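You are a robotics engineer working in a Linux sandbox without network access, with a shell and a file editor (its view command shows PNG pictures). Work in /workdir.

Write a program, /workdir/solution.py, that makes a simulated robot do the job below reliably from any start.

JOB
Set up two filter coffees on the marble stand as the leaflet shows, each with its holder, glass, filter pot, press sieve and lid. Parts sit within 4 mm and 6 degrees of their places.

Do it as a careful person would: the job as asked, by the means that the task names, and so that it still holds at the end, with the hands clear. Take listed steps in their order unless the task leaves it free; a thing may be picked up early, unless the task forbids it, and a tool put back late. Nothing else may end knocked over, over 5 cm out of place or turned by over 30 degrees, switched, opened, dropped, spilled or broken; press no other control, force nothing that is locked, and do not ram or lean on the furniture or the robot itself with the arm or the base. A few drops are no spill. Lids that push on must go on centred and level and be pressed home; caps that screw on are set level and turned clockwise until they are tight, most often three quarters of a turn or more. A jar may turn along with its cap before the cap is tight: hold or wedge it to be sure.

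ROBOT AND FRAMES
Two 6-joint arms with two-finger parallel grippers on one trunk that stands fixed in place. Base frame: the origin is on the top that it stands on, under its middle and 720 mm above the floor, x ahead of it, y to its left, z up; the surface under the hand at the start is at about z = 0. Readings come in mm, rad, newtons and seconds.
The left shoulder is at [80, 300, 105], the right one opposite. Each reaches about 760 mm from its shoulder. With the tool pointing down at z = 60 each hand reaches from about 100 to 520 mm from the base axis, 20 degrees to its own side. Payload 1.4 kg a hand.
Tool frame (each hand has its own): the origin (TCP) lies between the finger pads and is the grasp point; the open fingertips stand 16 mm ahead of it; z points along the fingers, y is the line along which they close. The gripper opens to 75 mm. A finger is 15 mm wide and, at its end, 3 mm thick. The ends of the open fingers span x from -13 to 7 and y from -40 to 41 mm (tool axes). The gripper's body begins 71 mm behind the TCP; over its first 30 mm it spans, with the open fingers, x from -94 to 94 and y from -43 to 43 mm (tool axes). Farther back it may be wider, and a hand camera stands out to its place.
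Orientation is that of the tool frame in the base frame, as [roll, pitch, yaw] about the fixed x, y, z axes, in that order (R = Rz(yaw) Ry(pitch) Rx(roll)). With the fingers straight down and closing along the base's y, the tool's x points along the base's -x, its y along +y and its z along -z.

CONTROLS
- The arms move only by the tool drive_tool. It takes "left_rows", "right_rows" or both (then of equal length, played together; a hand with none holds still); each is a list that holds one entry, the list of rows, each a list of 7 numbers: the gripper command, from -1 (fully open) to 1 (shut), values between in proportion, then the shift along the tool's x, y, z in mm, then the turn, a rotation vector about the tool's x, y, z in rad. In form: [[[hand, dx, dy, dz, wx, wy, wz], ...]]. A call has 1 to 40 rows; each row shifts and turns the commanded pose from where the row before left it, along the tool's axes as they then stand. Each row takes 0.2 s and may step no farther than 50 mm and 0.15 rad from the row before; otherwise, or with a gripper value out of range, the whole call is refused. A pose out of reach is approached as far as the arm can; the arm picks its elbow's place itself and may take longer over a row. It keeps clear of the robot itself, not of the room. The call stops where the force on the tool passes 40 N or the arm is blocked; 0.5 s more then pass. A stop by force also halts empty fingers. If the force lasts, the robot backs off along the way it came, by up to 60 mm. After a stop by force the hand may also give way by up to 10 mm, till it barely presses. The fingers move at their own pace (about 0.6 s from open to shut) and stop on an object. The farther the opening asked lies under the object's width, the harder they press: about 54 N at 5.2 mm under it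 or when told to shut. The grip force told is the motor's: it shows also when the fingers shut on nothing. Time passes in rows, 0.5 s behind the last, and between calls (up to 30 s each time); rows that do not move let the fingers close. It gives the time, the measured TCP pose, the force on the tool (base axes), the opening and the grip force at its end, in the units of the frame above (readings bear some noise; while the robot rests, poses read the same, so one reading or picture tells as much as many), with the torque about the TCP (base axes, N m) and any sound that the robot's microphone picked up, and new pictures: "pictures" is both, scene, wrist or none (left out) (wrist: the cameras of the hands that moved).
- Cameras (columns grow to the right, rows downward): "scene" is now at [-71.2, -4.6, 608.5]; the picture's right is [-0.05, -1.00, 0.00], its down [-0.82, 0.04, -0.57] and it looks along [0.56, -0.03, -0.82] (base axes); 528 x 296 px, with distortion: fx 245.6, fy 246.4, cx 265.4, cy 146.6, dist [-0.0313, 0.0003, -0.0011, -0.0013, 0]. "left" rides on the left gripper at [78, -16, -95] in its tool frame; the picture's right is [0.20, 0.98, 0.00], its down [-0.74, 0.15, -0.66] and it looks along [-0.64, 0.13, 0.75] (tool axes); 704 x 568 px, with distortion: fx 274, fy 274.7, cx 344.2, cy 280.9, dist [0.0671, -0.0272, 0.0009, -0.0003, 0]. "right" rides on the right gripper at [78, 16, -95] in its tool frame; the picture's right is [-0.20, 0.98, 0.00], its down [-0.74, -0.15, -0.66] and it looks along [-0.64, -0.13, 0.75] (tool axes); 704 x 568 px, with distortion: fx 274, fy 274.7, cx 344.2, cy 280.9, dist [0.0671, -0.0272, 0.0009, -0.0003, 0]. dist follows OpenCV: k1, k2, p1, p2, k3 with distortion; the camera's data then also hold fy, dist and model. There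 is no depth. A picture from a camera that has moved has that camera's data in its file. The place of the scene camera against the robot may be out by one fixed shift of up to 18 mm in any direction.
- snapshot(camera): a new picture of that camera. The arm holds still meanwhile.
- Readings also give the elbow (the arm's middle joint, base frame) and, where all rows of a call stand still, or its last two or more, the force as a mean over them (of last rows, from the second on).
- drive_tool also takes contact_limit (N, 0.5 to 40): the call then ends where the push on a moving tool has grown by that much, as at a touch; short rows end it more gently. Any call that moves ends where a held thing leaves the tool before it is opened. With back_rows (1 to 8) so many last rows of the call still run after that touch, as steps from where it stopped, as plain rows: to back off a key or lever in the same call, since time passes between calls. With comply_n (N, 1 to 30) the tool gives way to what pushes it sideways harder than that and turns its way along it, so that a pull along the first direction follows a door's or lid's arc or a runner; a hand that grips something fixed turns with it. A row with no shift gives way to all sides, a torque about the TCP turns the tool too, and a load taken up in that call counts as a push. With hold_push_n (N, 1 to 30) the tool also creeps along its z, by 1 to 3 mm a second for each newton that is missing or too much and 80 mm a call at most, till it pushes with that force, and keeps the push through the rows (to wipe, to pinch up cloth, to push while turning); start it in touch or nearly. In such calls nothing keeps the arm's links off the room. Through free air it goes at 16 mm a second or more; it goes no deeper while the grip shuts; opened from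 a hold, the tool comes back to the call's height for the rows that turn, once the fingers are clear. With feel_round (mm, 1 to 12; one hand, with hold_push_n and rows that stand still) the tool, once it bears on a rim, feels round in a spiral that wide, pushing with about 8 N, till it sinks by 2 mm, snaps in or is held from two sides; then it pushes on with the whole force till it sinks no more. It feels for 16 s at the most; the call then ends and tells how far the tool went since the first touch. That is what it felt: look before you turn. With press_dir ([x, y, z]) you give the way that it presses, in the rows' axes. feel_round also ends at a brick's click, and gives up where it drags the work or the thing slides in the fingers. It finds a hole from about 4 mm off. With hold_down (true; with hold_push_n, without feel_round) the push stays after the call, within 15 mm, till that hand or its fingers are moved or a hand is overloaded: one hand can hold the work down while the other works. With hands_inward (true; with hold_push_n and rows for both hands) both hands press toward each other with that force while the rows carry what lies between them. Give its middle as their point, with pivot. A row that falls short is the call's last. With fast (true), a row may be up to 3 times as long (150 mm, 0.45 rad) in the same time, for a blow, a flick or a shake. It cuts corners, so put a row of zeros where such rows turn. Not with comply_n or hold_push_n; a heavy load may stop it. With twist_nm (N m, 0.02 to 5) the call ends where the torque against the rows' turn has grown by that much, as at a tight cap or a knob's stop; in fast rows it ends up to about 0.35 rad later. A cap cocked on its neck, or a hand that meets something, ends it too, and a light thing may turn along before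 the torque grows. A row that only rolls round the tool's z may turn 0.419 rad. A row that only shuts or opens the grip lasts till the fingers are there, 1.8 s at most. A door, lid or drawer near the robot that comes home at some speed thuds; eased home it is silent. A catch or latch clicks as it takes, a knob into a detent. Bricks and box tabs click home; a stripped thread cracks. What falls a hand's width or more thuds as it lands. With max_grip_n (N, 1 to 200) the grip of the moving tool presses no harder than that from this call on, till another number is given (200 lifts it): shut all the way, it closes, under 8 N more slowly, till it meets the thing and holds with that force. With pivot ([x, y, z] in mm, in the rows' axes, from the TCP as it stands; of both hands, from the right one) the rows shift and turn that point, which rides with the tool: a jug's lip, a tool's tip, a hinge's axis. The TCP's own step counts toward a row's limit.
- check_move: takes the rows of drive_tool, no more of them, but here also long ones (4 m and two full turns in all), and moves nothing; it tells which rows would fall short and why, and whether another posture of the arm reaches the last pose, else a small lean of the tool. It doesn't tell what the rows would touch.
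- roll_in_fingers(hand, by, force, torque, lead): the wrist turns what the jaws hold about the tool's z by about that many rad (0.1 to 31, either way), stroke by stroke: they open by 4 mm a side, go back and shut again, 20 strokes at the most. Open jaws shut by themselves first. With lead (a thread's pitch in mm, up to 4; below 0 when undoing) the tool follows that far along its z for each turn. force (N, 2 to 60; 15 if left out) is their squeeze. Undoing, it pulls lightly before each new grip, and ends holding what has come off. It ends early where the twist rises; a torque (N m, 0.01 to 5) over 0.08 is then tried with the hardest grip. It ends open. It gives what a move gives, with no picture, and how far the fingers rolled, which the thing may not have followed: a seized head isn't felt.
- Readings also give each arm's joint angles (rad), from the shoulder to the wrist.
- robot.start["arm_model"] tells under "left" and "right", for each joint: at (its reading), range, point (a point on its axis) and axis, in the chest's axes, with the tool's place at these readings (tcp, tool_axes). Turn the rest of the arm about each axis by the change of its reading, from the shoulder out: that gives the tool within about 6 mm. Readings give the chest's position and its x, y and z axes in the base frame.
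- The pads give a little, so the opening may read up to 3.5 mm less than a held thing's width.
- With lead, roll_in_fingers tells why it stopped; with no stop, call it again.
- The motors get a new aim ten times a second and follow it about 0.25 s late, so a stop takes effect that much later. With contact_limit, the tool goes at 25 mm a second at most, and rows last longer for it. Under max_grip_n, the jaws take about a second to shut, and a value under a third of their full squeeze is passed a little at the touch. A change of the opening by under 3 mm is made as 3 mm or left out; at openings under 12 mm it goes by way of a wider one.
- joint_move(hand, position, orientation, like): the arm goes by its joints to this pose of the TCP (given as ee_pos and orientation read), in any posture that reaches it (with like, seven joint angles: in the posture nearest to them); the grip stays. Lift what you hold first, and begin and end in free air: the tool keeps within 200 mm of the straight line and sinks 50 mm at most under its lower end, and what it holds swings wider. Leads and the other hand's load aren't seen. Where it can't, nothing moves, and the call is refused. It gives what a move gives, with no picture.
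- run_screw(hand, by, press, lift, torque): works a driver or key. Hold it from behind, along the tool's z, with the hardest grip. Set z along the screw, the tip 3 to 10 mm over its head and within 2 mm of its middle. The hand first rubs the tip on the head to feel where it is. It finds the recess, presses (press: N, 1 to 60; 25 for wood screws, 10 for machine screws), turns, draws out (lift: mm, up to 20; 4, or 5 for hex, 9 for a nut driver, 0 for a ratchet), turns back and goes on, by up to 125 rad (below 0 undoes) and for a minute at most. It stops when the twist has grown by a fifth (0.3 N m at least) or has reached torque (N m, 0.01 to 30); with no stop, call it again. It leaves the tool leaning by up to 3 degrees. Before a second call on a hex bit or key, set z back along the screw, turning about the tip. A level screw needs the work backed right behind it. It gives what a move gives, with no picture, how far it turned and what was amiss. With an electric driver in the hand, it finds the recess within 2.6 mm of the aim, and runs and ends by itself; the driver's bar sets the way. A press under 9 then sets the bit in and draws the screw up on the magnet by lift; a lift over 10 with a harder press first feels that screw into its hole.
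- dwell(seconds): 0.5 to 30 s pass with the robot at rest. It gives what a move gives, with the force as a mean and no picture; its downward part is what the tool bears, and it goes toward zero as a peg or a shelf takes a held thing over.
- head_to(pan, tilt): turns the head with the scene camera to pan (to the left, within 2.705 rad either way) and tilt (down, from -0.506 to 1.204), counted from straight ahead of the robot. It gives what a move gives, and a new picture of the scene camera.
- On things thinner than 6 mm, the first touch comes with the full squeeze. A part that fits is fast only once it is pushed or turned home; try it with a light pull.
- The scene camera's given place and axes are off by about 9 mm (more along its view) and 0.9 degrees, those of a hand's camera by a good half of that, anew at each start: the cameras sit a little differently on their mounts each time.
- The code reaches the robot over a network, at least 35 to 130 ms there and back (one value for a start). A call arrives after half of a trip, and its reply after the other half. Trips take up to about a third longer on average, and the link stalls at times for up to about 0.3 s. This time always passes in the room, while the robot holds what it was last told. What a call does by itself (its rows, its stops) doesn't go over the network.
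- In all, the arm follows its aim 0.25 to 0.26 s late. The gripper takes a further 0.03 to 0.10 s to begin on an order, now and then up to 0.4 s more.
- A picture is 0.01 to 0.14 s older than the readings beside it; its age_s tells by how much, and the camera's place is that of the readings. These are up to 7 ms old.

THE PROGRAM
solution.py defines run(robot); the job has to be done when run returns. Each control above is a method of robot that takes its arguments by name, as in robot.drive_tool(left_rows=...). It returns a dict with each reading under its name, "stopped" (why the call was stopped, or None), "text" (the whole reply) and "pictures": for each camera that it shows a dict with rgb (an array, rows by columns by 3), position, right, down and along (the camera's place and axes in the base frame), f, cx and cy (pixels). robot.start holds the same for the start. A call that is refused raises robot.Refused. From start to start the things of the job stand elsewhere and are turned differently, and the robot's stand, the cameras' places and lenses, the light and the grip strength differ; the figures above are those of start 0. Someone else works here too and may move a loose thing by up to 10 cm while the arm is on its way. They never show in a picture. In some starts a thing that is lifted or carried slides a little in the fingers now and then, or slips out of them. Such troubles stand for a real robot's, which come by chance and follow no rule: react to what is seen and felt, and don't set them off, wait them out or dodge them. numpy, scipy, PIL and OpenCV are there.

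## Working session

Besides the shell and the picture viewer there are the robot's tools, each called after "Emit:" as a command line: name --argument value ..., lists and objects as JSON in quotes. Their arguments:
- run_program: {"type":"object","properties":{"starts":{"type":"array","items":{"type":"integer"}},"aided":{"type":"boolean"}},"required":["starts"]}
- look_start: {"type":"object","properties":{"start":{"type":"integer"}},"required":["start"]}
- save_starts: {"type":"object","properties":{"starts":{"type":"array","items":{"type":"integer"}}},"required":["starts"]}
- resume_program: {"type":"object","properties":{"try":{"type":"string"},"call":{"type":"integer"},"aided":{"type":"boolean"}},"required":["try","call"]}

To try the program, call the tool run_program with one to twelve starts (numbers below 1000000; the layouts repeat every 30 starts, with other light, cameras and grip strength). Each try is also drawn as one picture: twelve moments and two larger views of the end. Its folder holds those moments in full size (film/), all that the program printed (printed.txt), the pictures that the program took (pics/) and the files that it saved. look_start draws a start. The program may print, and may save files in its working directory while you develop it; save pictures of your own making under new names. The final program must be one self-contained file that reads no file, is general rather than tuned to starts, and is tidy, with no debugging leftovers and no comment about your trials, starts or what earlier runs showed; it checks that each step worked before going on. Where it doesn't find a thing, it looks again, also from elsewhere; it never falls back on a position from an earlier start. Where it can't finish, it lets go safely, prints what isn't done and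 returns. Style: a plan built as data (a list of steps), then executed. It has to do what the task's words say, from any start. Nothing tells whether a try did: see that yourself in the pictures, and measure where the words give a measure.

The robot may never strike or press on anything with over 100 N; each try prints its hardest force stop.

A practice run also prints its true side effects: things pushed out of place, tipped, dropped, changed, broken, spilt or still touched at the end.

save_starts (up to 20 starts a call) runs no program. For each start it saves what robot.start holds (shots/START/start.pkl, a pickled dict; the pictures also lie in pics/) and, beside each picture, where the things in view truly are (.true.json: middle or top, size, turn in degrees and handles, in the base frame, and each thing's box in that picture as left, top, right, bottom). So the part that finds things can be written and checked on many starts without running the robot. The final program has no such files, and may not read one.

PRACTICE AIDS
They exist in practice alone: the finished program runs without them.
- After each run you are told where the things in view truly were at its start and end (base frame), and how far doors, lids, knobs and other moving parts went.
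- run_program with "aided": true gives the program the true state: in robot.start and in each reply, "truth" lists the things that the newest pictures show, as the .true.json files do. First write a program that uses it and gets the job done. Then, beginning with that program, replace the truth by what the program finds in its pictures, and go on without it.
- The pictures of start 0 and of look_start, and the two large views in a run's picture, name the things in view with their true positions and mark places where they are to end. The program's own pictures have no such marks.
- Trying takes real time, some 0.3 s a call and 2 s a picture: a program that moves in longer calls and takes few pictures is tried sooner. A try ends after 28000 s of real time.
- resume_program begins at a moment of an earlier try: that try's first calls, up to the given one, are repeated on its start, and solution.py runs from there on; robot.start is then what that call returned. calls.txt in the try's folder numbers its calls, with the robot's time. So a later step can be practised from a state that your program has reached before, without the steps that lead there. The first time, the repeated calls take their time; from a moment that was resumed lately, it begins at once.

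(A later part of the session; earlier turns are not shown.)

View /workdir/runs/004_start7/film.png

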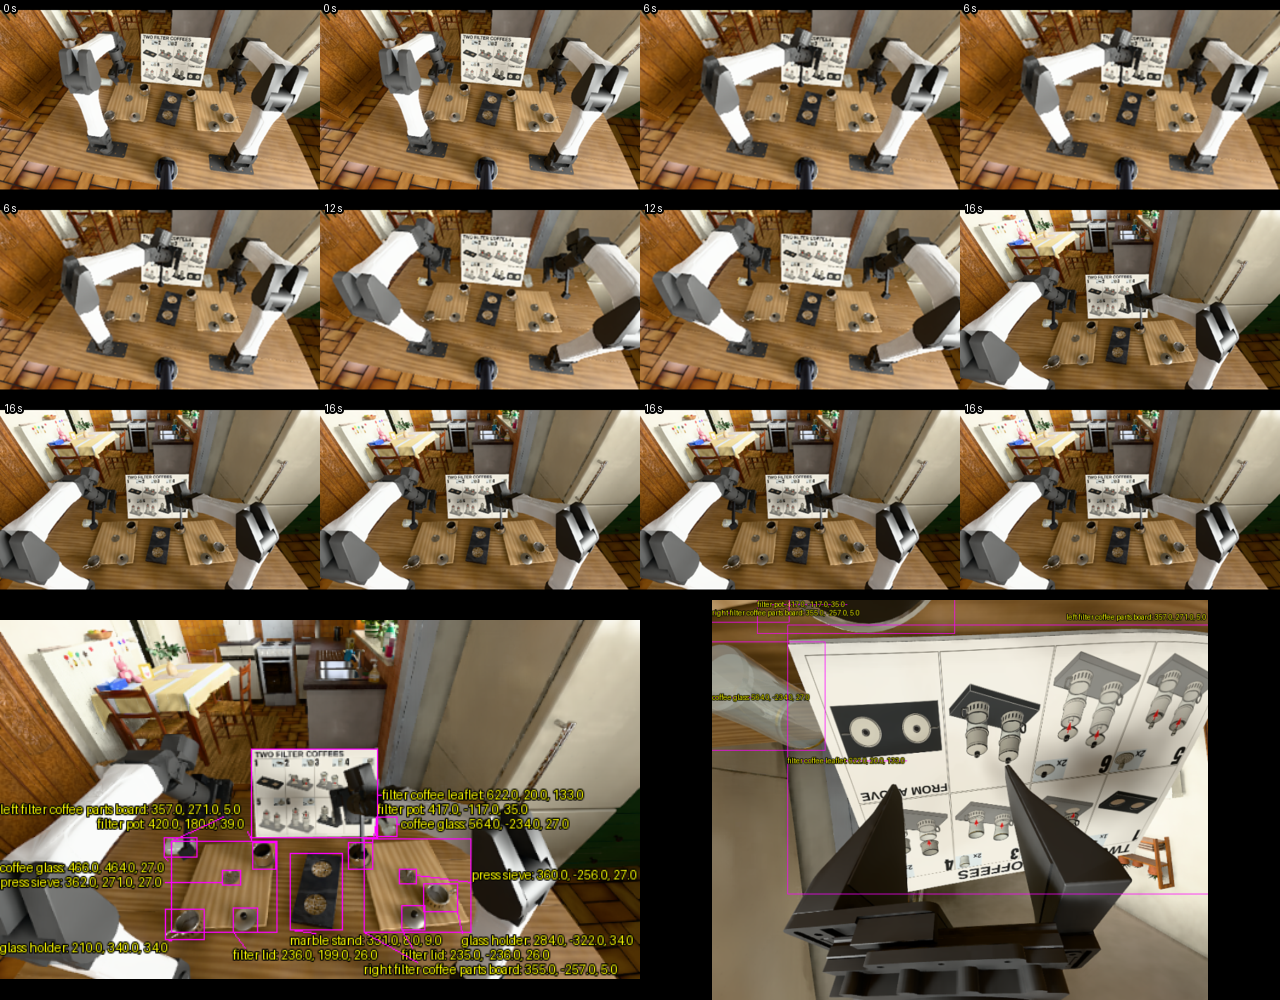

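```bash
cd /workdir && which gcc cc g++ clang; cat > dev/base.py <<'EOF'
import numpy as np, pickle, time
from scipy.spatial.transform import Rotation as Rot
np.set_printoptions(precision=2,suppress=True,linewidth=200)
def rv(w): return Rot.from_rotvec(w).as_matrix()
def logR(R): return Rot.from_matrix(R).as_rotvec()
def pose(r,h):
    return np.array(r[h+'_ee_pos']), Rot.from_euler('xyz',r[h+'_orientation']).as_matrix()
def joints(r,h): return np.array(r[h+'_joint angles'])[[0,1,3,4,5,6]]
def tool(az,tilt,roll=0):
    return Rot.from_euler('z',az,degrees=True).as_matrix()@Rot.from_euler('y',-tilt,degrees=True).as_matrix()@np.diag([-1.,1,-1])@Rot.from_euler('z',roll,degrees=True).as_matrix()
class Kin:
    def __init__(s, model, chest=(0,0,105.)):
        idx=[0,1,3,4,5,6]
        s.at=np.array(model['at'])[idx]; s.rng=np.array(model['range'])[idx]
        s.pt=np.array(model['point'])[idx]+chest; s.ax=np.array(model['axis'])[idx]
        s.ax/=np.linalg.norm(s.ax,axis=1)[:,None]
        s.tcp=np.array(model['tcp'])+chest; s.R=Rot.from_matrix(np.array(model['tool_axes']).T).as_matrix()
        s.K=[np.array([[0,-a[2],a[1]],[a[2],0,-a[0]],[-a[1],a[0],0]]) for a in s.ax]
    def fk(s,q,full=False):
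        R=np.eye(3);t=np.zeros(3);P=[];A=[]
        for i in range(6):
            P.append(R@s.pt[i]+t);A.append(R@s.ax[i])
            a=q[i]-s.at[i];K=s.K[i]
            r=np.eye(3)+np.sin(a)*K+(1-np.cos(a))*K@K
            t=t+R@(s.pt[i]-r@s.pt[i]);R=R@r
        if full: return R@s.tcp+t,R@s.R,np.array(P),np.array(A)
        return R@s.tcp+t,R@s.R
    def ik(s,p,R,q0,margin=0.03):
        q=np.array(q0,float)
        for it in range(60):
            p1,R1,P,A=s.fk(q,True)
            e=np.r_[p-p1,200*logR(R@R1.T)]
            if np.linalg.norm(e)<0.05: return q
            J=np.r_[np.cross(A,p1-P).T,200*A.T]
            d=np.linalg.solve(J.T@J+25*np.eye(6),J.T@e)
            d*=min(1,0.4/np.abs(d).max())
            q=np.clip(q+d,s.rng[:,0]+margin,s.rng[:,1]-margin)
        return None
def path_rows(poses,g):
    out=[]
    for (p0,R0),(p1,R1) in zip(poses[:-1],poses[1:]):
        out.append([float(g),*map(float,R0.T@(p1-p0)),*map(float,logR(R0.T@R1))])
    return out
def line(p0,R0,p1,R1,step=30,ang=0.1):
    w=logR(R0.T@R1)
    n=max(1,int(np.ceil(max(np.linalg.norm(p1-p0)/step,np.linalg.norm(w)/ang))))
    return [(p0+(p1-p0)*i/n,R0@rv(w*i/n)) for i in range(n+1)]
class Dev:
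    def __init__(s,robot):
        s.robot=robot;s.r=robot.start;s.log=[s.strip(s.r)]
        s.kin={h:Kin(s.r['arm_model'][h]) for h in ('left','right')}
        s.g={'left':-1,'right':-1}
    def strip(s,r): return {k:v for k,v in r.items()}
    def call(s,name,**kw):
        r=getattr(s.robot,name)(**kw)
        d=s.strip(r);d['call']=(name,kw);s.log.append(d)
        if 'left_ee_pos' in r: s.r=r
        return r
    def rows(s,h,rows,pic='none',**kw):
        while len(rows)>40:
            s.call('drive_tool',**{h+'_rows':[rows[:40]]},pictures='none',**kw);rows=rows[40:]
        return s.call('drive_tool',**{h+'_rows':[rows]},pictures=pic,**kw)
    def go(s,h,p,R,pic='none',step=30,ang=0.1,g=None,**kw):
        if g is not None: s.g[h]=g
        p0,R0=pose(s.r,h)
        return s.rows(h,path_rows(line(p0,R0,np.array(p,float),R,step,ang),s.g[h]),pic,**kw)
    def ok(s,h,p,R,zmin=0):
        q=joints(s.r,h);p0,R0=pose(s.r,h)
        for pp,RR in line(p0,R0,np.array(p,float),R)[1:]:
            q=s.kin[h].ik(pp,RR,q)
            if q is None: return False
        return True
    def save(s,name='log.pkl'):
        pickle.dump(s.log,open(name,'wb'))
EOF
cat > dev/e1.py <<'EOF'
def run(robot):
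    D=Dev(robot); rng=np.random.default_rng(1)
    h='left'
    D.go(h,[380,250,170],tool(-10,30))
    for name,row,n in [('zero',[-1,0,0,0,0,0,0],3),('y+.5',[-1,0,.5,0,0,0,0],12),('y-.5',[-1,0,-.5,0,0,0,0],14),('z+1',[-1,0,0,1,0,0,0],8),('x+1',[-1,1,0,0,0,0,0],8),('x-1',[-1,-1,0,0,0,0,0],8)]:
        p0,R0=pose(D.r,h)
        print(name)
        for i in range(n):
            r=D.rows(h,[row]);p,R=pose(r,h)
            print('  ',R0.T@(p-p0),np.degrees(logR(R0.T@R)),r[h+'_ft_force'],r['time_s'])
    for h,sg in (('left',1),('right',-1)):
        n=0
        while n<36:
            p=np.array([rng.uniform(200,470),sg*rng.uniform(-30,430),rng.uniform(135,250)])
            az=np.degrees(np.arctan2(p[1]-300*sg,p[0]-60))
            tilt=rng.uniform(0,50)
            R=tool(az+rng.uniform(-35,35),tilt,0)
            R=R@rv([0,0,np.radians(rng.uniform(-70,70))])
            if np.hypot(p[0]-60,p[1]-300*sg)<220: continue
            if (p+R@[100,0,-95])[2]<140: continue
            if not D.ok(h,p,R): continue
            r=D.go(h,p,R,'wrist');n+=1
            print(h,n,p,pose(r,h)[0]-p,r['stopped'],r[h+'_ft_force'])
        R=tool(sg*60,20);p=np.array([220,sg*560,200.])
        D.go(h,[350,sg*330,200],tool(sg*5,25));D.go(h,p,R)
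    D.call('head_to',pan=0,tilt=1.0)
    D.save()
EOF
cat dev/base.py dev/e1.py > solution.py
```

```text
which: no gcc in (/usr/local/sbin:/usr/local/bin:/usr/sbin:/usr/bin:/sbin:/bin)
which: no cc in (/usr/local/sbin:/usr/local/bin:/usr/sbin:/usr/bin:/sbin:/bin)
which: no g++ in (/usr/local/sbin:/usr/local/bin:/usr/sbin:/usr/bin:/sbin:/bin)
which: no clang in (/usr/local/sbin:/usr/local/bin:/usr/sbin:/usr/bin:/sbin:/bin)
```

Emit:
run_program --starts '[7,2]' --aided true

```text
start 7: the program ran to its end; ended at 291 s after 131 calls; force stops 0; side effects: none; picture: runs/005_start7/film.png
truly, at the start (base frame, mm): marble stand middle [331.0, 8.0, 9.0], turned 171.0 degrees; glass holder middle [210.0, 340.0, 34.0], turned 137.0 degrees; coffee glass middle [466.0, 464.0, 27.0], turned -175.0 degrees; filter pot middle [420.0, 180.0, 39.0], turned -1.0 degrees; press sieve middle [362.0, 271.0, 27.0], turned -87.0 degrees; filter lid middle [236.0, 199.0, 26.0], turned 31.0 degrees; glass holder middle [284.0, -322.0, 34.0], turned -86.0 degrees; coffee glass middle [564.0, -234.0, 27.0], turned 100.0 degrees; filter pot middle [417.0, -117.0, 35.0], turned 168.0 degrees; press sieve middle [360.0, -256.0, 27.0], turned -86.0 degrees; filter lid middle [235.0, -236.0, 26.0], turned -10.0 degrees; left filter coffee parts board middle [357.0, 271.0, 5.0], turned -87.0 degrees; right filter coffee parts board middle [355.0, -257.0, 5.0], turned -86.0 degrees; filter coffee leaflet middle [622.0, 20.0, 133.0], turned -90.0 degrees
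truly, at the end (base frame, mm): marble stand middle [331.0, 8.0, 9.0], turned 171.0 degrees; glass holder middle [210.0, 340.0, 34.0], turned 137.0 degrees; coffee glass middle [466.0, 464.0, 27.0], turned -175.0 degrees; filter pot middle [420.0, 180.0, 39.0], turned -1.0 degrees; press sieve middle [362.0, 271.0, 27.0], turned -87.0 degrees; filter lid middle [236.0, 199.0, 26.0], turned 31.0 degrees; glass holder middle [284.0, -322.0, 34.0], turned -86.0 degrees; coffee glass middle [564.0, -234.0, 27.0], turned 100.0 degrees; filter pot middle [417.0, -117.0, 35.0], turned 168.0 degrees; press sieve middle [360.0, -256.0, 27.0], turned -86.0 degrees; filter lid middle [235.0, -236.0, 26.0], turned -10.0 degrees; left filter coffee parts board middle [357.0, 271.0, 5.0], turned -87.0 degrees; right filter coffee parts board middle [355.0, -257.0, 5.0], turned -86.0 degrees
.33 227.73] [-1.61  2.73  0.97] None [-2.4, -2.1, -2.0]
right 5 [253.12 -82.01 191.81] [1.88 2.51 1.49] None [1.6, 1.5, 1.4]
right 6 [424.94   6.23 230.17] [-2.64 -0.93 -1.87] None [-5.9, -3.4, -4.0]
right 7 [ 243.37 -173.29  185.53] [1.83 0.89 1.27] None [0.6, 1.1, 1.9]
right 8 [ 255.05 -132.54  197.48] [-0.25 -2.96 -1.88] None [-1.0, -0.7, -2.3]
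right 9 [ 386.65 -353.2   176.11] [-2.15  1.2   0.69] None [-0.8, 0.8, -0.3]
right 10 [ 253.3  -189.5   179.37] [-1.   -1.3  -1.27] None [1.7, -0.8, -0.4]
right 11 [ 328.69 -264.16  179.16] [3.01 1.16 2.14] None [0.5, 0.5, 0.6]
right 12 [ 419.75 -184.68  166.42] [-2.05 -0.72  0.58] None [-5.1, -0.3, -3.3]
right 13 [224.76 -66.6  249.04] [ 2.84  0.7  -1.04] None [-0.9, -1.5, -3.3]
right 14 [ 383.99 -172.37  182.89] [-0.79  1.97  0.31] None [-2.6, 0.3, -3.2]
right 15 [ 270.4  -150.05  196.33] [ 1.6  -2.15 -0.63] None [-3.0, -1.6, -3.1]
right 16 [ 327.64 -338.    208.94] [0.06 4.2  0.76] None [-1.0, 1.6, -0.1]
right 17 [ 228.1  -151.11  150.78] [-0.   -2.99  1.62] None [-0.3, -0.2, 0.0]
right 18 [ 393.33 -226.01  183.67] [-3.33 -1.79 -1.37] None [-1.1, 0.4, 1.0]
right 19 [ 349.51 -395.94  135.24] [0.89 2.44 0.26] None [-0.6, 0.9, 0.5]
right 20 [ 277.71 -412.93  165.36] [ 1.59 -0.67 -1.76] None [0.4, 0.7, 0.3]
right 21 [205.45 -45.9  170.76] [ 0.05 -1.4   0.14] None [-0.2, -2.3, -1.8]
right 22 [ 222.68 -113.82  164.35] [0.72 1.32 1.95] None [0.1, 2.4, 1.9]
right 23 [ 300.02 -120.34  217.46] [-1.62  0.54 -0.66] None [-2.8, -2.5, -2.8]
right 24 [ 439.69 -307.35  181.91] [-0.39  1.55  0.29] None [0.5, 0.9, 0.4]
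right 25 [ 237.27 -165.15  196.51] [ 2.93  0.75 -2.41] None [-1.0, -1.0, -2.2]
right 26 [ 311.7  -285.93  172.87] [-0.8   0.93  1.83] None [0.7, 1.4, 1.8]
right 27 [ 288.14 -404.56  246.09] [ 2.06  0.46 -0.99] None [-0.7, -1.3, -1.3]
right 28 [ 452.52 -384.89  217.22] [-1.42 -3.11  0.58] None [-3.0, 0.7, -2.9]
right 29 [247.41  -2.64 143.56] [-4.11 -0.56  2.74] None [-1.9, -2.6, -1.5]
right 30 [339.81 -29.15 195.37] [ 2.19  0.25 -2.77] None [-1.8, -1.5, -2.1]
right 31 [ 317.29 -370.59  179.13] [ 0.51  0.89 -0.23] None [-0.7, 1.6, -0.6]
right 32 [ 395.89 -192.57  225.55] [-0.99 -0.63  1.75] None [-4.8, -1.9, -3.5]
right 33 [ 433.86 -390.82  207.66] [ 0.94  0.12 -2.56] None [2.1, -1.1, 1.7]
right 34 [263.89  13.87 223.57] [ 0.21 -0.17 -1.77] None [-1.1, -4.7, -3.4]
right 35 [293.85  -8.07 209.72] [ 0.75 -0.13  1.68] None [-1.4, -1.4, -2.2]
right 36 [ 432.63 -393.97  242.53] [-1.63  0.47  0.17] None [0.4, 0.1, 1.5]

start 2: the program ran to its end; ended at 287 s after 131 calls; force stops 0; side effects: none; picture: runs/005_start2/film.png
truly, at the start (base frame, mm): marble stand middle [329.0, 0.0, 9.0], turned -13.0 degrees; glass holder middle [215.0, 366.0, 34.0], turned 52.0 degrees; coffee glass middle [384.0, 441.0, 27.0], turned -25.0 degrees; filter pot middle [289.0, 152.0, 39.0], turned 18.0 degrees; press sieve middle [442.0, 304.0, 27.0], turned -144.0 degrees; filter lid middle [182.0, 257.0, 26.0], turned -57.0 degrees; glass holder middle [239.0, -360.0, 34.0], turned 66.0 degrees; coffee glass middle [417.0, -292.0, 50.0], turned 71.0 degrees; filter pot middle [342.0, -153.0, 39.0], turned -48.0 degrees; press sieve middle [337.0, -376.0, 23.0], turned 83.0 degrees; filter lid middle [182.0, -228.0, 26.0], turned 85.0 degrees; left filter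 coffee parts board middle [291.0, 265.0, 5.0], turned -106.0 degrees; right filter coffee parts board middle [305.0, -240.0, 5.0], turned -93.0 degrees; filter coffee leaflet middle [572.0, 20.0, 133.0], turned -90.0 degrees
truly, at the end (base frame, mm): marble stand middle [329.0, 0.0, 9.0], turned -13.0 degrees; glass holder middle [215.0, 366.0, 34.0], turned 52.0 degrees; coffee glass middle [384.0, 441.0, 27.0], turned -25.0 degrees; filter pot middle [289.0, 152.0, 39.0], turned 18.0 degrees; press sieve middle [442.0, 304.0, 27.0], turned -144.0 degrees; filter lid middle [182.0, 257.0, 26.0], turned -57.0 degrees; glass holder middle [239.0, -360.0, 34.0], turned 66.0 degrees; coffee glass middle [417.0, -292.0, 50.0], turned 71.0 degrees; filter pot middle [342.0, -153.0, 39.0], turned -48.0 degrees; press sieve middle [337.0, -376.0, 23.0], turned 83.0 degrees; filter lid middle [182.0, -228.0, 26.0], turned 85.0 degrees; left filter coffee parts board middle [291.0, 265.0, 5.0], turned -106.0 degrees; right filter coffee parts board middle [305.0, -240.0, 5.0], turned -93.0 degrees
.33 227.73] [-2.21  2.33  1.47] None [-3.4, -3.1, -3.7]
right 5 [253.12 -82.01 191.81] [ 3.58 -0.99 -0.31] None [0.5, 0.7, -0.3]
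right 6 [424.94   6.23 230.17] [-5.14  1.87 -0.17] None [-5.8, -3.1, -4.7]
right 7 [ 243.37 -173.29  185.53] [2.83 1.49 0.87] None [1.3, 2.0, 1.9]
right 8 [ 255.05 -132.54  197.48] [-0.15 -1.06 -2.58] None [0.6, -0.4, -0.6]
right 9 [ 386.65 -353.2   176.11] [-1.35  0.9   2.49] None [0.7, 2.2, -0.6]
right 10 [ 253.3  -189.5   179.37] [ 0.9  -0.8  -1.57] None [0.5, -2.3, -3.2]
right 11 [ 328.69 -264.16  179.16] [ 0.91 -1.04  3.24] None [0.2, 0.9, 1.5]
right 12 [ 419.75 -184.68  166.42] [-1.85  0.38 -1.82] None [-3.9, 0.3, -3.1]
right 13 [224.76 -66.6  249.04] [ 2.64  2.2  -0.14] None [-0.2, -0.4, -1.2]
right 14 [ 383.99 -172.37  182.89] [-0.09  0.77  2.61] None [-1.1, 0.1, -0.2]
right 15 [ 270.4  -150.05  196.33] [ 0.7  -0.55 -1.03] None [-1.3, -1.0, -2.1]
right 16 [ 327.64 -338.    208.94] [-0.74  1.7   0.46] None [2.6, 0.4, 2.3]
right 17 [ 228.1  -151.11  150.78] [ 0.9  -0.79  2.02] None [0.9, 0.3, 1.1]
right 18 [ 393.33 -226.01  183.67] [-0.93  0.41 -1.37] None [-0.4, 0.3, 0.0]
right 19 [ 349.51 -395.94  135.24] [ 0.49  0.04 -1.44] None [-3.6, 0.5, -1.7]
right 20 [ 277.71 -412.93  165.36] [-0.81  0.33 -0.06] None [1.3, 0.6, 0.6]
right 21 [205.45 -45.9  170.76] [2.35 0.9  0.64] None [-0.4, -1.0, -1.4]
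right 22 [ 222.68 -113.82  164.35] [-1.18 -0.98  2.15] None [1.2, 0.7, 2.3]
right 23 [ 300.02 -120.34  217.46] [-1.02 -0.06 -0.86] None [-1.9, -1.0, -2.1]
right 24 [ 439.69 -307.35  181.91] [-0.99  1.15  0.29] None [-3.8, 1.3, -2.7]
right 25 [ 237.27 -165.15  196.51] [ 1.93 -1.45 -1.11] None [0.9, 0.1, -0.4]
right 26 [ 311.7  -285.93  172.87] [-1.7   0.63 -0.27] None [-0.9, 1.5, -0.3]
right 27 [ 288.14 -404.56  246.09] [ 2.46  0.36 -0.29] None [-1.7, -1.3, 1.2]
right 28 [ 452.52 -384.89  217.22] [-1.22 -3.41  0.78] None [-4.5, 0.3, -2.5]
right 29 [247.41  -2.64 143.56] [-1.91 -0.16  3.24] None [-1.8, -3.3, -1.6]
right 30 [339.81 -29.15 195.37] [-1.61  1.75 -0.77] None [3.5, 2.7, 1.9]
right 31 [ 317.29 -370.59  179.13] [ 0.21 -0.81 -2.93] None [-0.6, 1.6, -1.0]
right 32 [ 395.89 -192.57  225.55] [ 0.11 -1.93  2.35] None [-4.4, -0.3, -3.3]
right 33 [ 433.86 -390.82  207.66] [0.04 0.62 0.64] None [0.1, -0.2, 0.3]
right 34 [263.89  13.87 223.57] [ 3.61 -0.57 -2.37] None [-1.1, -2.8, -3.6]
right 35 [293.85  -8.07 209.72] [-1.35  2.07  2.08] None [-0.1, 0.2, 1.1]
right 36 [ 432.63 -393.97  242.53] [-3.53 -2.73 -1.03] None [3.4, 0.0, 2.8]
```

```bash
cd /workdir; ls runs/ runs/*start2; head -70 runs/005*/printed.txt
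```

```text
runs/:
003_start5
004_start7
005_start2
005_start7

runs/005_start2:
calls.txt
film
film.png
log.pkl
pics
printed.txt
solution.py
==> runs/005_start2/printed.txt <==
zero
   [-0.09 -0.3  -0.06] [ 0.11 -0.    0.  ] [1.4, 0.6, 0.1] 2.6
   [-0.09 -0.3  -0.06] [ 0.11 -0.    0.  ] [0.9, 0.3, 0.7] 3.3
   [-0.09 -0.3  -0.06] [ 0.11 -0.    0.  ] [0.2, 1.2, 0.3] 4.1
y+.5
   [0.04 0.51 0.09] [-0.09  0.    0.05] [0.9, 0.1, 0.2] 4.9
   [0.11 1.22 0.16] [-0.11  0.   -0.  ] [-0.1, 0.3, 0.3] 5.7
   [1.   1.18 0.11] [-0.11  0.11 -0.  ] [0.0, -0.2, 1.6] 6.4
   [ 0.73  1.59 -0.31] [-0.14 -0.29 -0.05] [1.1, -0.8, 0.6] 7.2
   [ 0.69  1.82 -0.06] [-0.14 -0.17 -0.05] [1.3, -0.4, 1.6] 8.0
   [1.47 3.03 0.07] [-0.26 -0.17 -0.05] [1.4, 0.1, 0.6] 8.8
   [0.82 3.76 0.32] [-0.38 -0.29 -0.05] [0.4, -0.7, 1.4] 9.5
   [0.83 4.37 0.31] [-0.38 -0.29 -0.05] [0.7, -0.3, 1.0] 10.3
   [0.65 5.   0.18] [-0.38 -0.29 -0.05] [-0.2, 0.2, 0.4] 11.1
   [0.88 5.96 0.04] [-0.38 -0.29 -0.05] [1.2, -0.4, 1.5] 11.8
   [0.88 5.96 0.04] [-0.38 -0.29 -0.05] [1.0, -0.7, 1.2] 12.6
   [0.98 6.79 0.33] [-0.38 -0.29 -0.05] [0.1, 0.4, 0.1] 13.4
y-.5
   [0. 0. 0.] [0. 0. 0.] [0.3, -0.8, -0.7] 14.2
   [-0.15 -0.99  0.08] [-0.  -0.   0.1] [1.4, -0.6, 0.7] 14.9
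   [-0.15 -0.99  0.08] [-0.  -0.   0.1] [1.4, 0.4, 0.1] 15.7
   [-0.15 -0.99  0.08] [-0.  -0.   0.1] [0.3, 0.2, 1.2] 16.5
   [ 0.32 -1.46  0.05] [ 0.11 -0.    0.2 ] [1.2, -0.1, 0.5] 17.2
   [ 0.36 -3.08  0.25] [ 0.11 -0.    0.2 ] [0.6, -0.8, -0.2] 18.0
   [ 0.11 -3.45  0.16] [0.24 0.   0.2 ] [0.3, 0.3, 0.8] 18.8
   [ 0.27 -4.19  0.08] [0.24 0.   0.2 ] [1.3, 0.7, 0.6] 19.6
   [ 0.32 -4.19  0.16] [0.24 0.   0.2 ] [2.1, 0.1, 0.3] 20.3
   [ 0.3  -4.29  0.17] [0.24 0.   0.2 ] [0.8, 0.1, 1.4] 21.1
   [ 0.17 -5.18  0.25] [0.24 0.   0.2 ] [-0.3, 0.5, 0.3] 21.9
   [ 0.36 -6.02  0.25] [0.24 0.   0.2 ] [-0.3, 0.0, -0.2] 22.6
   [ 0.31 -6.02  0.17] [0.35 0.   0.2 ] [-0.4, 0.4, -0.7] 23.4
   [ 0.28 -7.04  0.07] [0.35 0.   0.2 ] [1.2, -0.2, -0.4] 24.2
z+1
   [-0.09  0.02  0.05] [0. 0. 0.] [0.5, 0.5, 0.3] 25.0
   [-0.78 -0.16  0.33] [ 0.   -0.17  0.  ] [0.0, 1.1, 0.7] 25.7
   [-1.43  0.18  0.71] [ 0.   -0.29  0.  ] [0.6, 0.7, 0.8] 26.5
   [-0.31  0.02  1.91] [-0.11 -0.17  0.  ] [1.4, 0.5, 1.8] 27.3
   [-0.23  0.14  2.21] [ 0.   -0.17  0.  ] [-0.9, 0.2, -0.8] 28.0
   [-1.11 -0.42  3.52] [-0.11 -0.4   0.  ] [0.4, 0.2, 0.1] 28.8
   [-1.33 -0.18  4.69] [ 0.  -0.4  0. ] [-0.8, 0.3, 0.7] 29.6
   [-1.95 -0.05  6.2 ] [-0.11 -0.4   0.  ] [0.1, 0.5, 1.4] 30.4
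x+1
   [1.95 0.42 1.18] [ 0.06  0.29 -0.1 ] [0.9, -0.1, 0.8] 31.1
   [3.48 0.05 1.91] [ 0.11  0.52 -0.  ] [0.3, 0.9, -0.3] 31.9
   [ 4.59 -0.11  2.06] [ 0.11  0.52 -0.  ] [1.0, -0.2, 0.6] 32.7
   [5.74 0.31 1.86] [ 0.06  0.52 -0.1 ] [0.5, 0.5, 0.0] 33.5
   [7.38 0.23 1.48] [ 0.06  0.52 -0.1 ] [2.9, -0.3, 1.4] 34.2
   [8.73 0.3  1.15] [ 0.06  0.52 -0.1 ] [2.1, -0.1, 0.1] 35.0
   [8.78 0.3  1.24] [ 0.06  0.52 -0.1 ] [-0.4, 0.7, 0.4] 35.8
   [10.04 -0.09  1.31] [ 0.06  0.63 -0.1 ] [1.3, 0.3, 0.6] 36.5
x-1
   [-0.04  0.39 -0.21] [0. 0. 0.] [0.3, -0.2, -0.2] 37.3
   [-1.44  0.48 -0.45] [-0.   -0.23  0.  ] [-2.4, 0.7, -1.4] 38.1
   [-1.49  0.48 -0.53] [-0.   -0.23  0.  ] [-0.8, 0.3, -1.4] 38.9
   [-2.8   0.18 -0.47] [-0.06 -0.29  0.  ] [-1.6, 0.2, -1.7] 39.6
   [-4.04  0.37 -0.46] [-0.   -0.29  0.  ] [-0.3, 0.6, -0.1] 40.4
   [-6.25 -0.11 -0.47] [-0.06 -0.46  0.1 ] [-2.0, -0.4, -1.3] 41.2
   [-6.23 -0.01 -0.48] [-0.06 -0.52  0.1 ] [-0.5, 0.2, -0.4] 41.9
   [-8.03  0.28 -0.26] [-0.11 -0.46  0.  ] [-1.0, 0.3, -1.6] 42.7
left 1 [338.19 407.21 151.58] [2.61 0.59 0.22] None [1.0, -0.5, 0.4]
left 2 [289.03 332.68 169.87] [-2.23 -0.58 -0.07] None [-1.4, -1.0, -2.0]
left 3 [254.93  90.66 221.29] [-0.93  0.24 -1.09] None [0.4, 0.0, -0.2]
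left 4 [459.65 303.4  197.24] [ 0.55 -0.7   1.96] None [-1.3, 0.5, -0.6]
left 5 [339.34  23.3  206.7 ] [0.66 0.4  1.1 ] None [-0.9, 0.9, -1.1]
left 6 [360.09  89.64 231.59] [ 0.61 -0.44  2.51] None [1.9, -1.4, 1.5]
left 7 [251.66   7.51 233.35] [-1.46  0.19  0.25] None [1.8, 0.6, -0.6]
left 8 [273.99 -26.74 209.26] [-0.39  0.04  0.64] None [1.5, -1.9, 2.0]
left 9 [434.18 260.78 228.18] [-1.38 -0.18  0.52] None [-1.1, -0.3, -0.9]
left 10 [388.43  29.19 178.27] [ 1.07  0.81 -0.87] None [-4.8, 5.2, -4.5]
left 11 [358.36 356.25 218.54] [ 0.24 -0.65  2.76] None [-2.0, -1.7, -3.6]

==> runs/005_start7/printed.txt <==
zero
   [-0.01  0.21  0.12] [-0.11  0.    0.  ] [1.3, 0.0, 1.2] 2.6
   [-0.01  0.21  0.12] [-0.11  0.    0.  ] [1.2, 0.2, 0.8] 3.4
   [-0.01  0.21  0.12] [-0.11  0.    0.  ] [1.7, -0.3, 1.4] 4.2
y+.5
   [-0.06  0.21  0.03] [0. 0. 0.] [-0.6, 0.1, 0.1] 5.0
   [0.11 0.92 0.28] [ 0.06 -0.    0.1 ] [0.5, -0.5, 0.8] 5.8
   [0.2  0.9  0.23] [ 0.06 -0.    0.1 ] [-0.1, -0.4, 0.4] 6.7
   [0.19 1.41 0.24] [-0.01 -0.    0.1 ] [1.0, -0.3, 0.3] 7.5
   [0.16 1.82 0.25] [-0.01 -0.    0.1 ] [0.4, -0.2, 0.3] 8.3
   [0.47 2.43 0.77] [-0.01 -0.    0.1 ] [0.1, -0.3, 0.3] 9.1
   [0.5  3.24 0.75] [-0.01 -0.    0.1 ] [-0.1, -1.2, 0.6] 9.9
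   [0.84 3.91 0.9 ] [-0.01 -0.    0.1 ] [-0.1, -0.4, 0.8] 10.7
   [0.84 3.91 0.9 ] [-0.01 -0.    0.1 ] [0.1, 0.2, 0.0] 11.5
   [0.9  4.39 0.64] [-0.01 -0.    0.1 ] [0.2, -1.2, 0.3] 12.3
   [0.9  4.39 0.64] [-0.01 -0.    0.1 ] [0.5, -0.4, 1.0] 13.1
   [0.78 5.24 0.94] [-0.01 -0.    0.1 ] [-0.6, -1.4, 0.7] 13.9
y-.5
   [-0.02 -0.1   0.01] [ 0.06 -0.    0.1 ] [-0.3, -0.5, 0.8] 14.8
   [-0.14 -0.59 -0.04] [ 0.06 -0.    0.1 ] [-0.5, 0.3, 0.5] 15.6
   [-0.14 -0.59 -0.04] [ 0.06 -0.    0.1 ] [0.0, -0.6, -0.4] 16.4
   [-0.14 -0.59 -0.04] [ 0.06 -0.    0.1 ] [0.3, -0.9, -0.7] 17.2
   [-0.12 -1.   -0.05] [ 0.11 -0.    0.2 ] [0.0, -0.1, -0.1] 18.0
   [-0.16 -1.51 -0.14] [0.11 0.11 0.2 ] [-1.7, 1.5, -2.3] 18.8
   [-0.23 -1.4  -0.1 ] [0.11 0.11 0.2 ] [-0.1, 0.8, -0.1] 19.6
   [-0.   -3.16 -0.12] [0.11 0.11 0.2 ] [-0.4, 0.8, -1.6] 20.4
   [-0.   -3.16 -0.12] [0.11 0.11 0.2 ] [0.5, 0.1, -1.2] 21.2
   [-0.25 -3.61  0.02] [ 0.21 -0.    0.15] [0.1, 0.5, 0.1] 22.1
   [-0.19 -4.34 -0.02] [ 0.21 -0.    0.15] [1.3, 0.2, -0.1] 22.9
   [-0.38 -4.93 -0.14] [ 0.21 -0.    0.15] [0.2, 0.0, 1.5] 23.7
   [-0.38 -5.75 -0.25] [ 0.21 -0.    0.15] [0.0, -0.1, -1.1] 24.5
   [-0.38 -5.75 -0.25] [ 0.21 -0.    0.15] [-0.6, 0.8, -0.4] 25.3
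z+1
   [ 0.11 -0.72  0.05] [0. 0. 0.] [0.3, 0.6, 0.2] 26.1
   [-0.55 -0.4   0.2 ] [-0.07 -0.11  0.  ] [0.1, 0.7, 0.0] 26.9
   [-0.75 -0.73  0.78] [-0.07 -0.17  0.  ] [1.4, 0.7, 1.2] 27.7
   [ 0.11 -0.49  2.6 ] [-0.07 -0.11  0.  ] [0.2, 0.7, 1.1] 28.5
   [-0.01  0.07  3.01] [-0.03 -0.06 -0.15] [1.4, 0.2, 1.4] 29.3
   [-0.21 -0.55  3.7 ] [ 0.03 -0.17 -0.05] [-0.5, 0.3, 0.2] 30.1
   [-0.37 -0.07  4.26] [ 0.03 -0.06 -0.05] [-0.6, -0.3, 0.7] 31.0
   [-0.56 -0.45  5.29] [ 0.03 -0.17 -0.05] [0.3, 0.2, 0.6] 31.8
x+1
   [0.7  0.   1.21] [0. 0. 0.] [0.0, -0.3, 0.7] 32.6
   [ 2.43 -0.58  2.17] [0.06 0.29 0.1 ] [0.0, 0.0, 0.5] 33.4
   [ 3.87 -0.72  3.07] [0.06 0.4  0.1 ] [1.5, -0.5, 0.1] 34.2
   [ 4.57 -0.32  3.12] [-0.   0.4 -0. ] [0.7, -0.5, 1.3] 35.0
   [ 5.56 -0.59  2.9 ] [0.06 0.4  0.1 ] [1.4, 0.0, 0.6] 35.8
   [ 6.54 -0.57  2.56] [0.06 0.4  0.1 ] [1.1, 0.4, 1.3] 36.6
   [ 7.84 -0.37  2.5 ] [-0.   0.4 -0. ] [0.1, -0.6, 0.5] 37.4
   [ 9.66 -0.66  3.52] [-0.    0.52 -0.  ] [1.9, -0.4, 2.0] 38.2
x-1
   [-0.44  0.15 -0.21] [ 0.   -0.11  0.  ] [-1.2, -0.4, -1.0] 39.1
   [-2.08  0.56 -0.77] [-0.03 -0.34 -0.05] [-0.4, 0.9, -0.9] 39.9
   [-3.45  0.69 -0.57] [ 0.  -0.4  0. ] [-1.2, 1.1, -1.3] 40.7
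   [-4.28  0.69 -0.79] [ 0.  -0.4  0. ] [-1.9, 0.0, -1.4] 41.5
   [-5.46 -0.07 -1.15] [-0.04 -0.4   0.05] [-0.4, -0.1, 0.9] 42.3
   [-6.53  0.09 -1.23] [ 0.03 -0.4   0.05] [-1.3, 0.0, -0.7] 43.1
   [-7.73  0.56 -1.46] [ 0.  -0.4  0. ] [-0.7, 1.2, -1.6] 43.9
   [-8.72  0.62 -1.36] [ 0.  -0.4  0. ] [-0.7, -1.0, -1.1] 44.7
left 1 [338.19 407.21 151.58] [ 1.31 -0.61  1.32] None [1.3, -0.7, 0.9]
left 2 [289.03 332.68 169.87] [-1.53 -0.98 -2.57] None [-2.7, 0.1, -1.7]
left 3 [254.93  90.66 221.29] [-0.93  2.74 -0.39] None [0.0, 0.4, -1.4]
left 4 [459.65 303.4  197.24] [ 0.85 -1.7   3.66] None [-5.2, -0.8, -3.7]
left 5 [339.34  23.3  206.7 ] [-0.14  2.4  -0.3 ] None [1.3, -0.8, 1.6]
left 6 [360.09  89.64 231.59] [-0.39 -2.04 -0.89] None [-2.5, 1.6, -2.3]
left 7 [251.66   7.51 233.35] [ 1.44 -0.21 -0.85] None [0.5, -0.3, 0.3]
left 8 [273.99 -26.74 209.26] [-0.59  1.24 -0.06] None [-0.9, 0.5, -0.3]
left 9 [434.18 260.78 228.18] [-0.78 -2.58  2.12] None [-6.4, -0.5, -5.7]
left 10 [388.43  29.19 178.27] [-0.03  3.01 -1.37] None [-2.7, 2.7, -1.3]
left 11 [358.36 356.25 218.54] [ 1.34 -0.35  1.26] None [-3.7, -1.0, -3.6]
```

```bash
cd /workdir; python3 - <<'EOF'
import pickle,numpy as np
from PIL import Image
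L=pickle.load(open('runs/005_start7/log.pkl','rb'))
P=[(i,c,p) for i,d in enumerate(L) for c,p in d['pictures'].items() if c!='scene']
print(len(P), L[60].keys())
M=Image.new('RGB',(528*3,426*2))
for k,j in enumerate([2,3,4,12,44,46]):
    M.paste(Image.fromarray(P[j][2]['rgb']).resize((528,426),Image.LANCZOS),((k%3)*528,(k//3)*426))
M.save('v/a.png')
print(L[60]['truth'] if 'truth' in L[60] else None)
EOF
```

```text
74 dict_keys(['stopped', 'text', 'time_s', 'left_ee_pos', 'left_orientation', 'left_ft_force', 'left_moment', 'left_grip_width', 'left_gripper_force', 'left_joint angles', 'left_elbow', 'right_ee_pos', 'right_orientation', 'right_ft_force', 'right_moment', 'right_grip_width', 'right_gripper_force', 'right_joint angles', 'right_elbow', "left joints allow a turn about the tool's z of", 'chest position', 'chest axes', 'head pan, tilt', 'truth', 'pictures', 'call'])
[{'name': 'marble stand', 'centre': [331.0, 8.0, 9.0], 'size': [220.0, 110.0, 17.0], 'yaw': 171.0, 'tilt': 0, 'foot_top_z': [0.0, 17.0]}, {'name': 'glass holder', 'centre': [210.0, 340.0, 34.0], 'size': [79.0, 59.0, 48.0], 'yaw': 137.0, 'tilt': 0, 'foot_top_z': [10.0, 58.0]}, {'name': 'coffee glass', 'centre': [466.0, 464.0, 27.0], 'size': [58.0, 58.0, 80.0], 'yaw': -175.0, 'tilt': 86, 'foot_top_z': [-15.0, 70.0]}, {'name': 'filter pot', 'centre': [420.0, 180.0, 39.0], 'size': [65.0, 65.0, 58.0], 'yaw': -1.0, 'tilt': 0, 'foot_top_z': [10.0, 68.0]}, {'name': 'press sieve', 'centre': [362.0, 271.0, 27.0], 'size': [49.0, 49.0, 34.0], 'yaw': -87.0, 'tilt': 0, 'foot_top_z': [10.0, 44.0]}, {'name': 'filter lid', 'centre': [236.0, 199.0, 26.0], 'size': [60.0, 60.0, 32.0], 'yaw': 31.0, 'tilt': 0, 'foot_top_z': [10.0, 42.0]}, {'name': 'glass holder', 'centre': [284.0, -322.0, 34.0], 'size': [79.0, 59.0, 48.0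], 'yaw': -86.0, 'tilt': 0, 'foot_top_z': [10.0, 58.0]}, {'name': 'coffee glass', 'centre': [564.0, -234.0, 27.0], 'size': [58.0, 58.0, 80.0], 'yaw': 100.0, 'tilt': 86, 'foot_top_z': [-13.0, 67.0]}, {'name': 'filter pot', 'centre': [417.0, -117.0, 35.0], 'size': [65.0, 65.0, 58.0], 'yaw': 168.0, 'tilt': 22, 'foot_top_z': [-7.0, 77.0]}, {'name': 'press sieve', 'centre': [360.0, -256.0, 27.0], 'size': [49.0, 49.0, 34.0], 'yaw': -86.0, 'tilt': 0, 'foot_top_z': [10.0, 44.0]}, {'name': 'filter lid', 'centre': [235.0, -236.0, 26.0], 'size': [60.0, 60.0, 32.0], 'yaw': -10.0, 'tilt': 0, 'foot_top_z': [10.0, 42.0]}, {'name': 'right filter coffee parts board', 'centre': [355.0, -257.0, 5.0], 'size': [240.0, 280.0, 10.0], 'yaw': -86.0, 'tilt': 0, 'foot_top_z': [0.0, 10.0]}, {'name': 'left filter coffee parts board', 'centre': [357.0, 271.0, 5.0], 'size': [240.0, 280.0, 10.0], 'yaw': -87.0, 'tilt': 0, 'foot_top_z': [0.0, 10.0]}, {'name': 'filter coffee leaflet', 'centre': [622.0, 20.0, 133.0], 'size': [420.0, 193.0, 265.0], 'yaw': -90.0, 'tilt': 0, 'foot_top_z': [0.0, 265.0]}]
```

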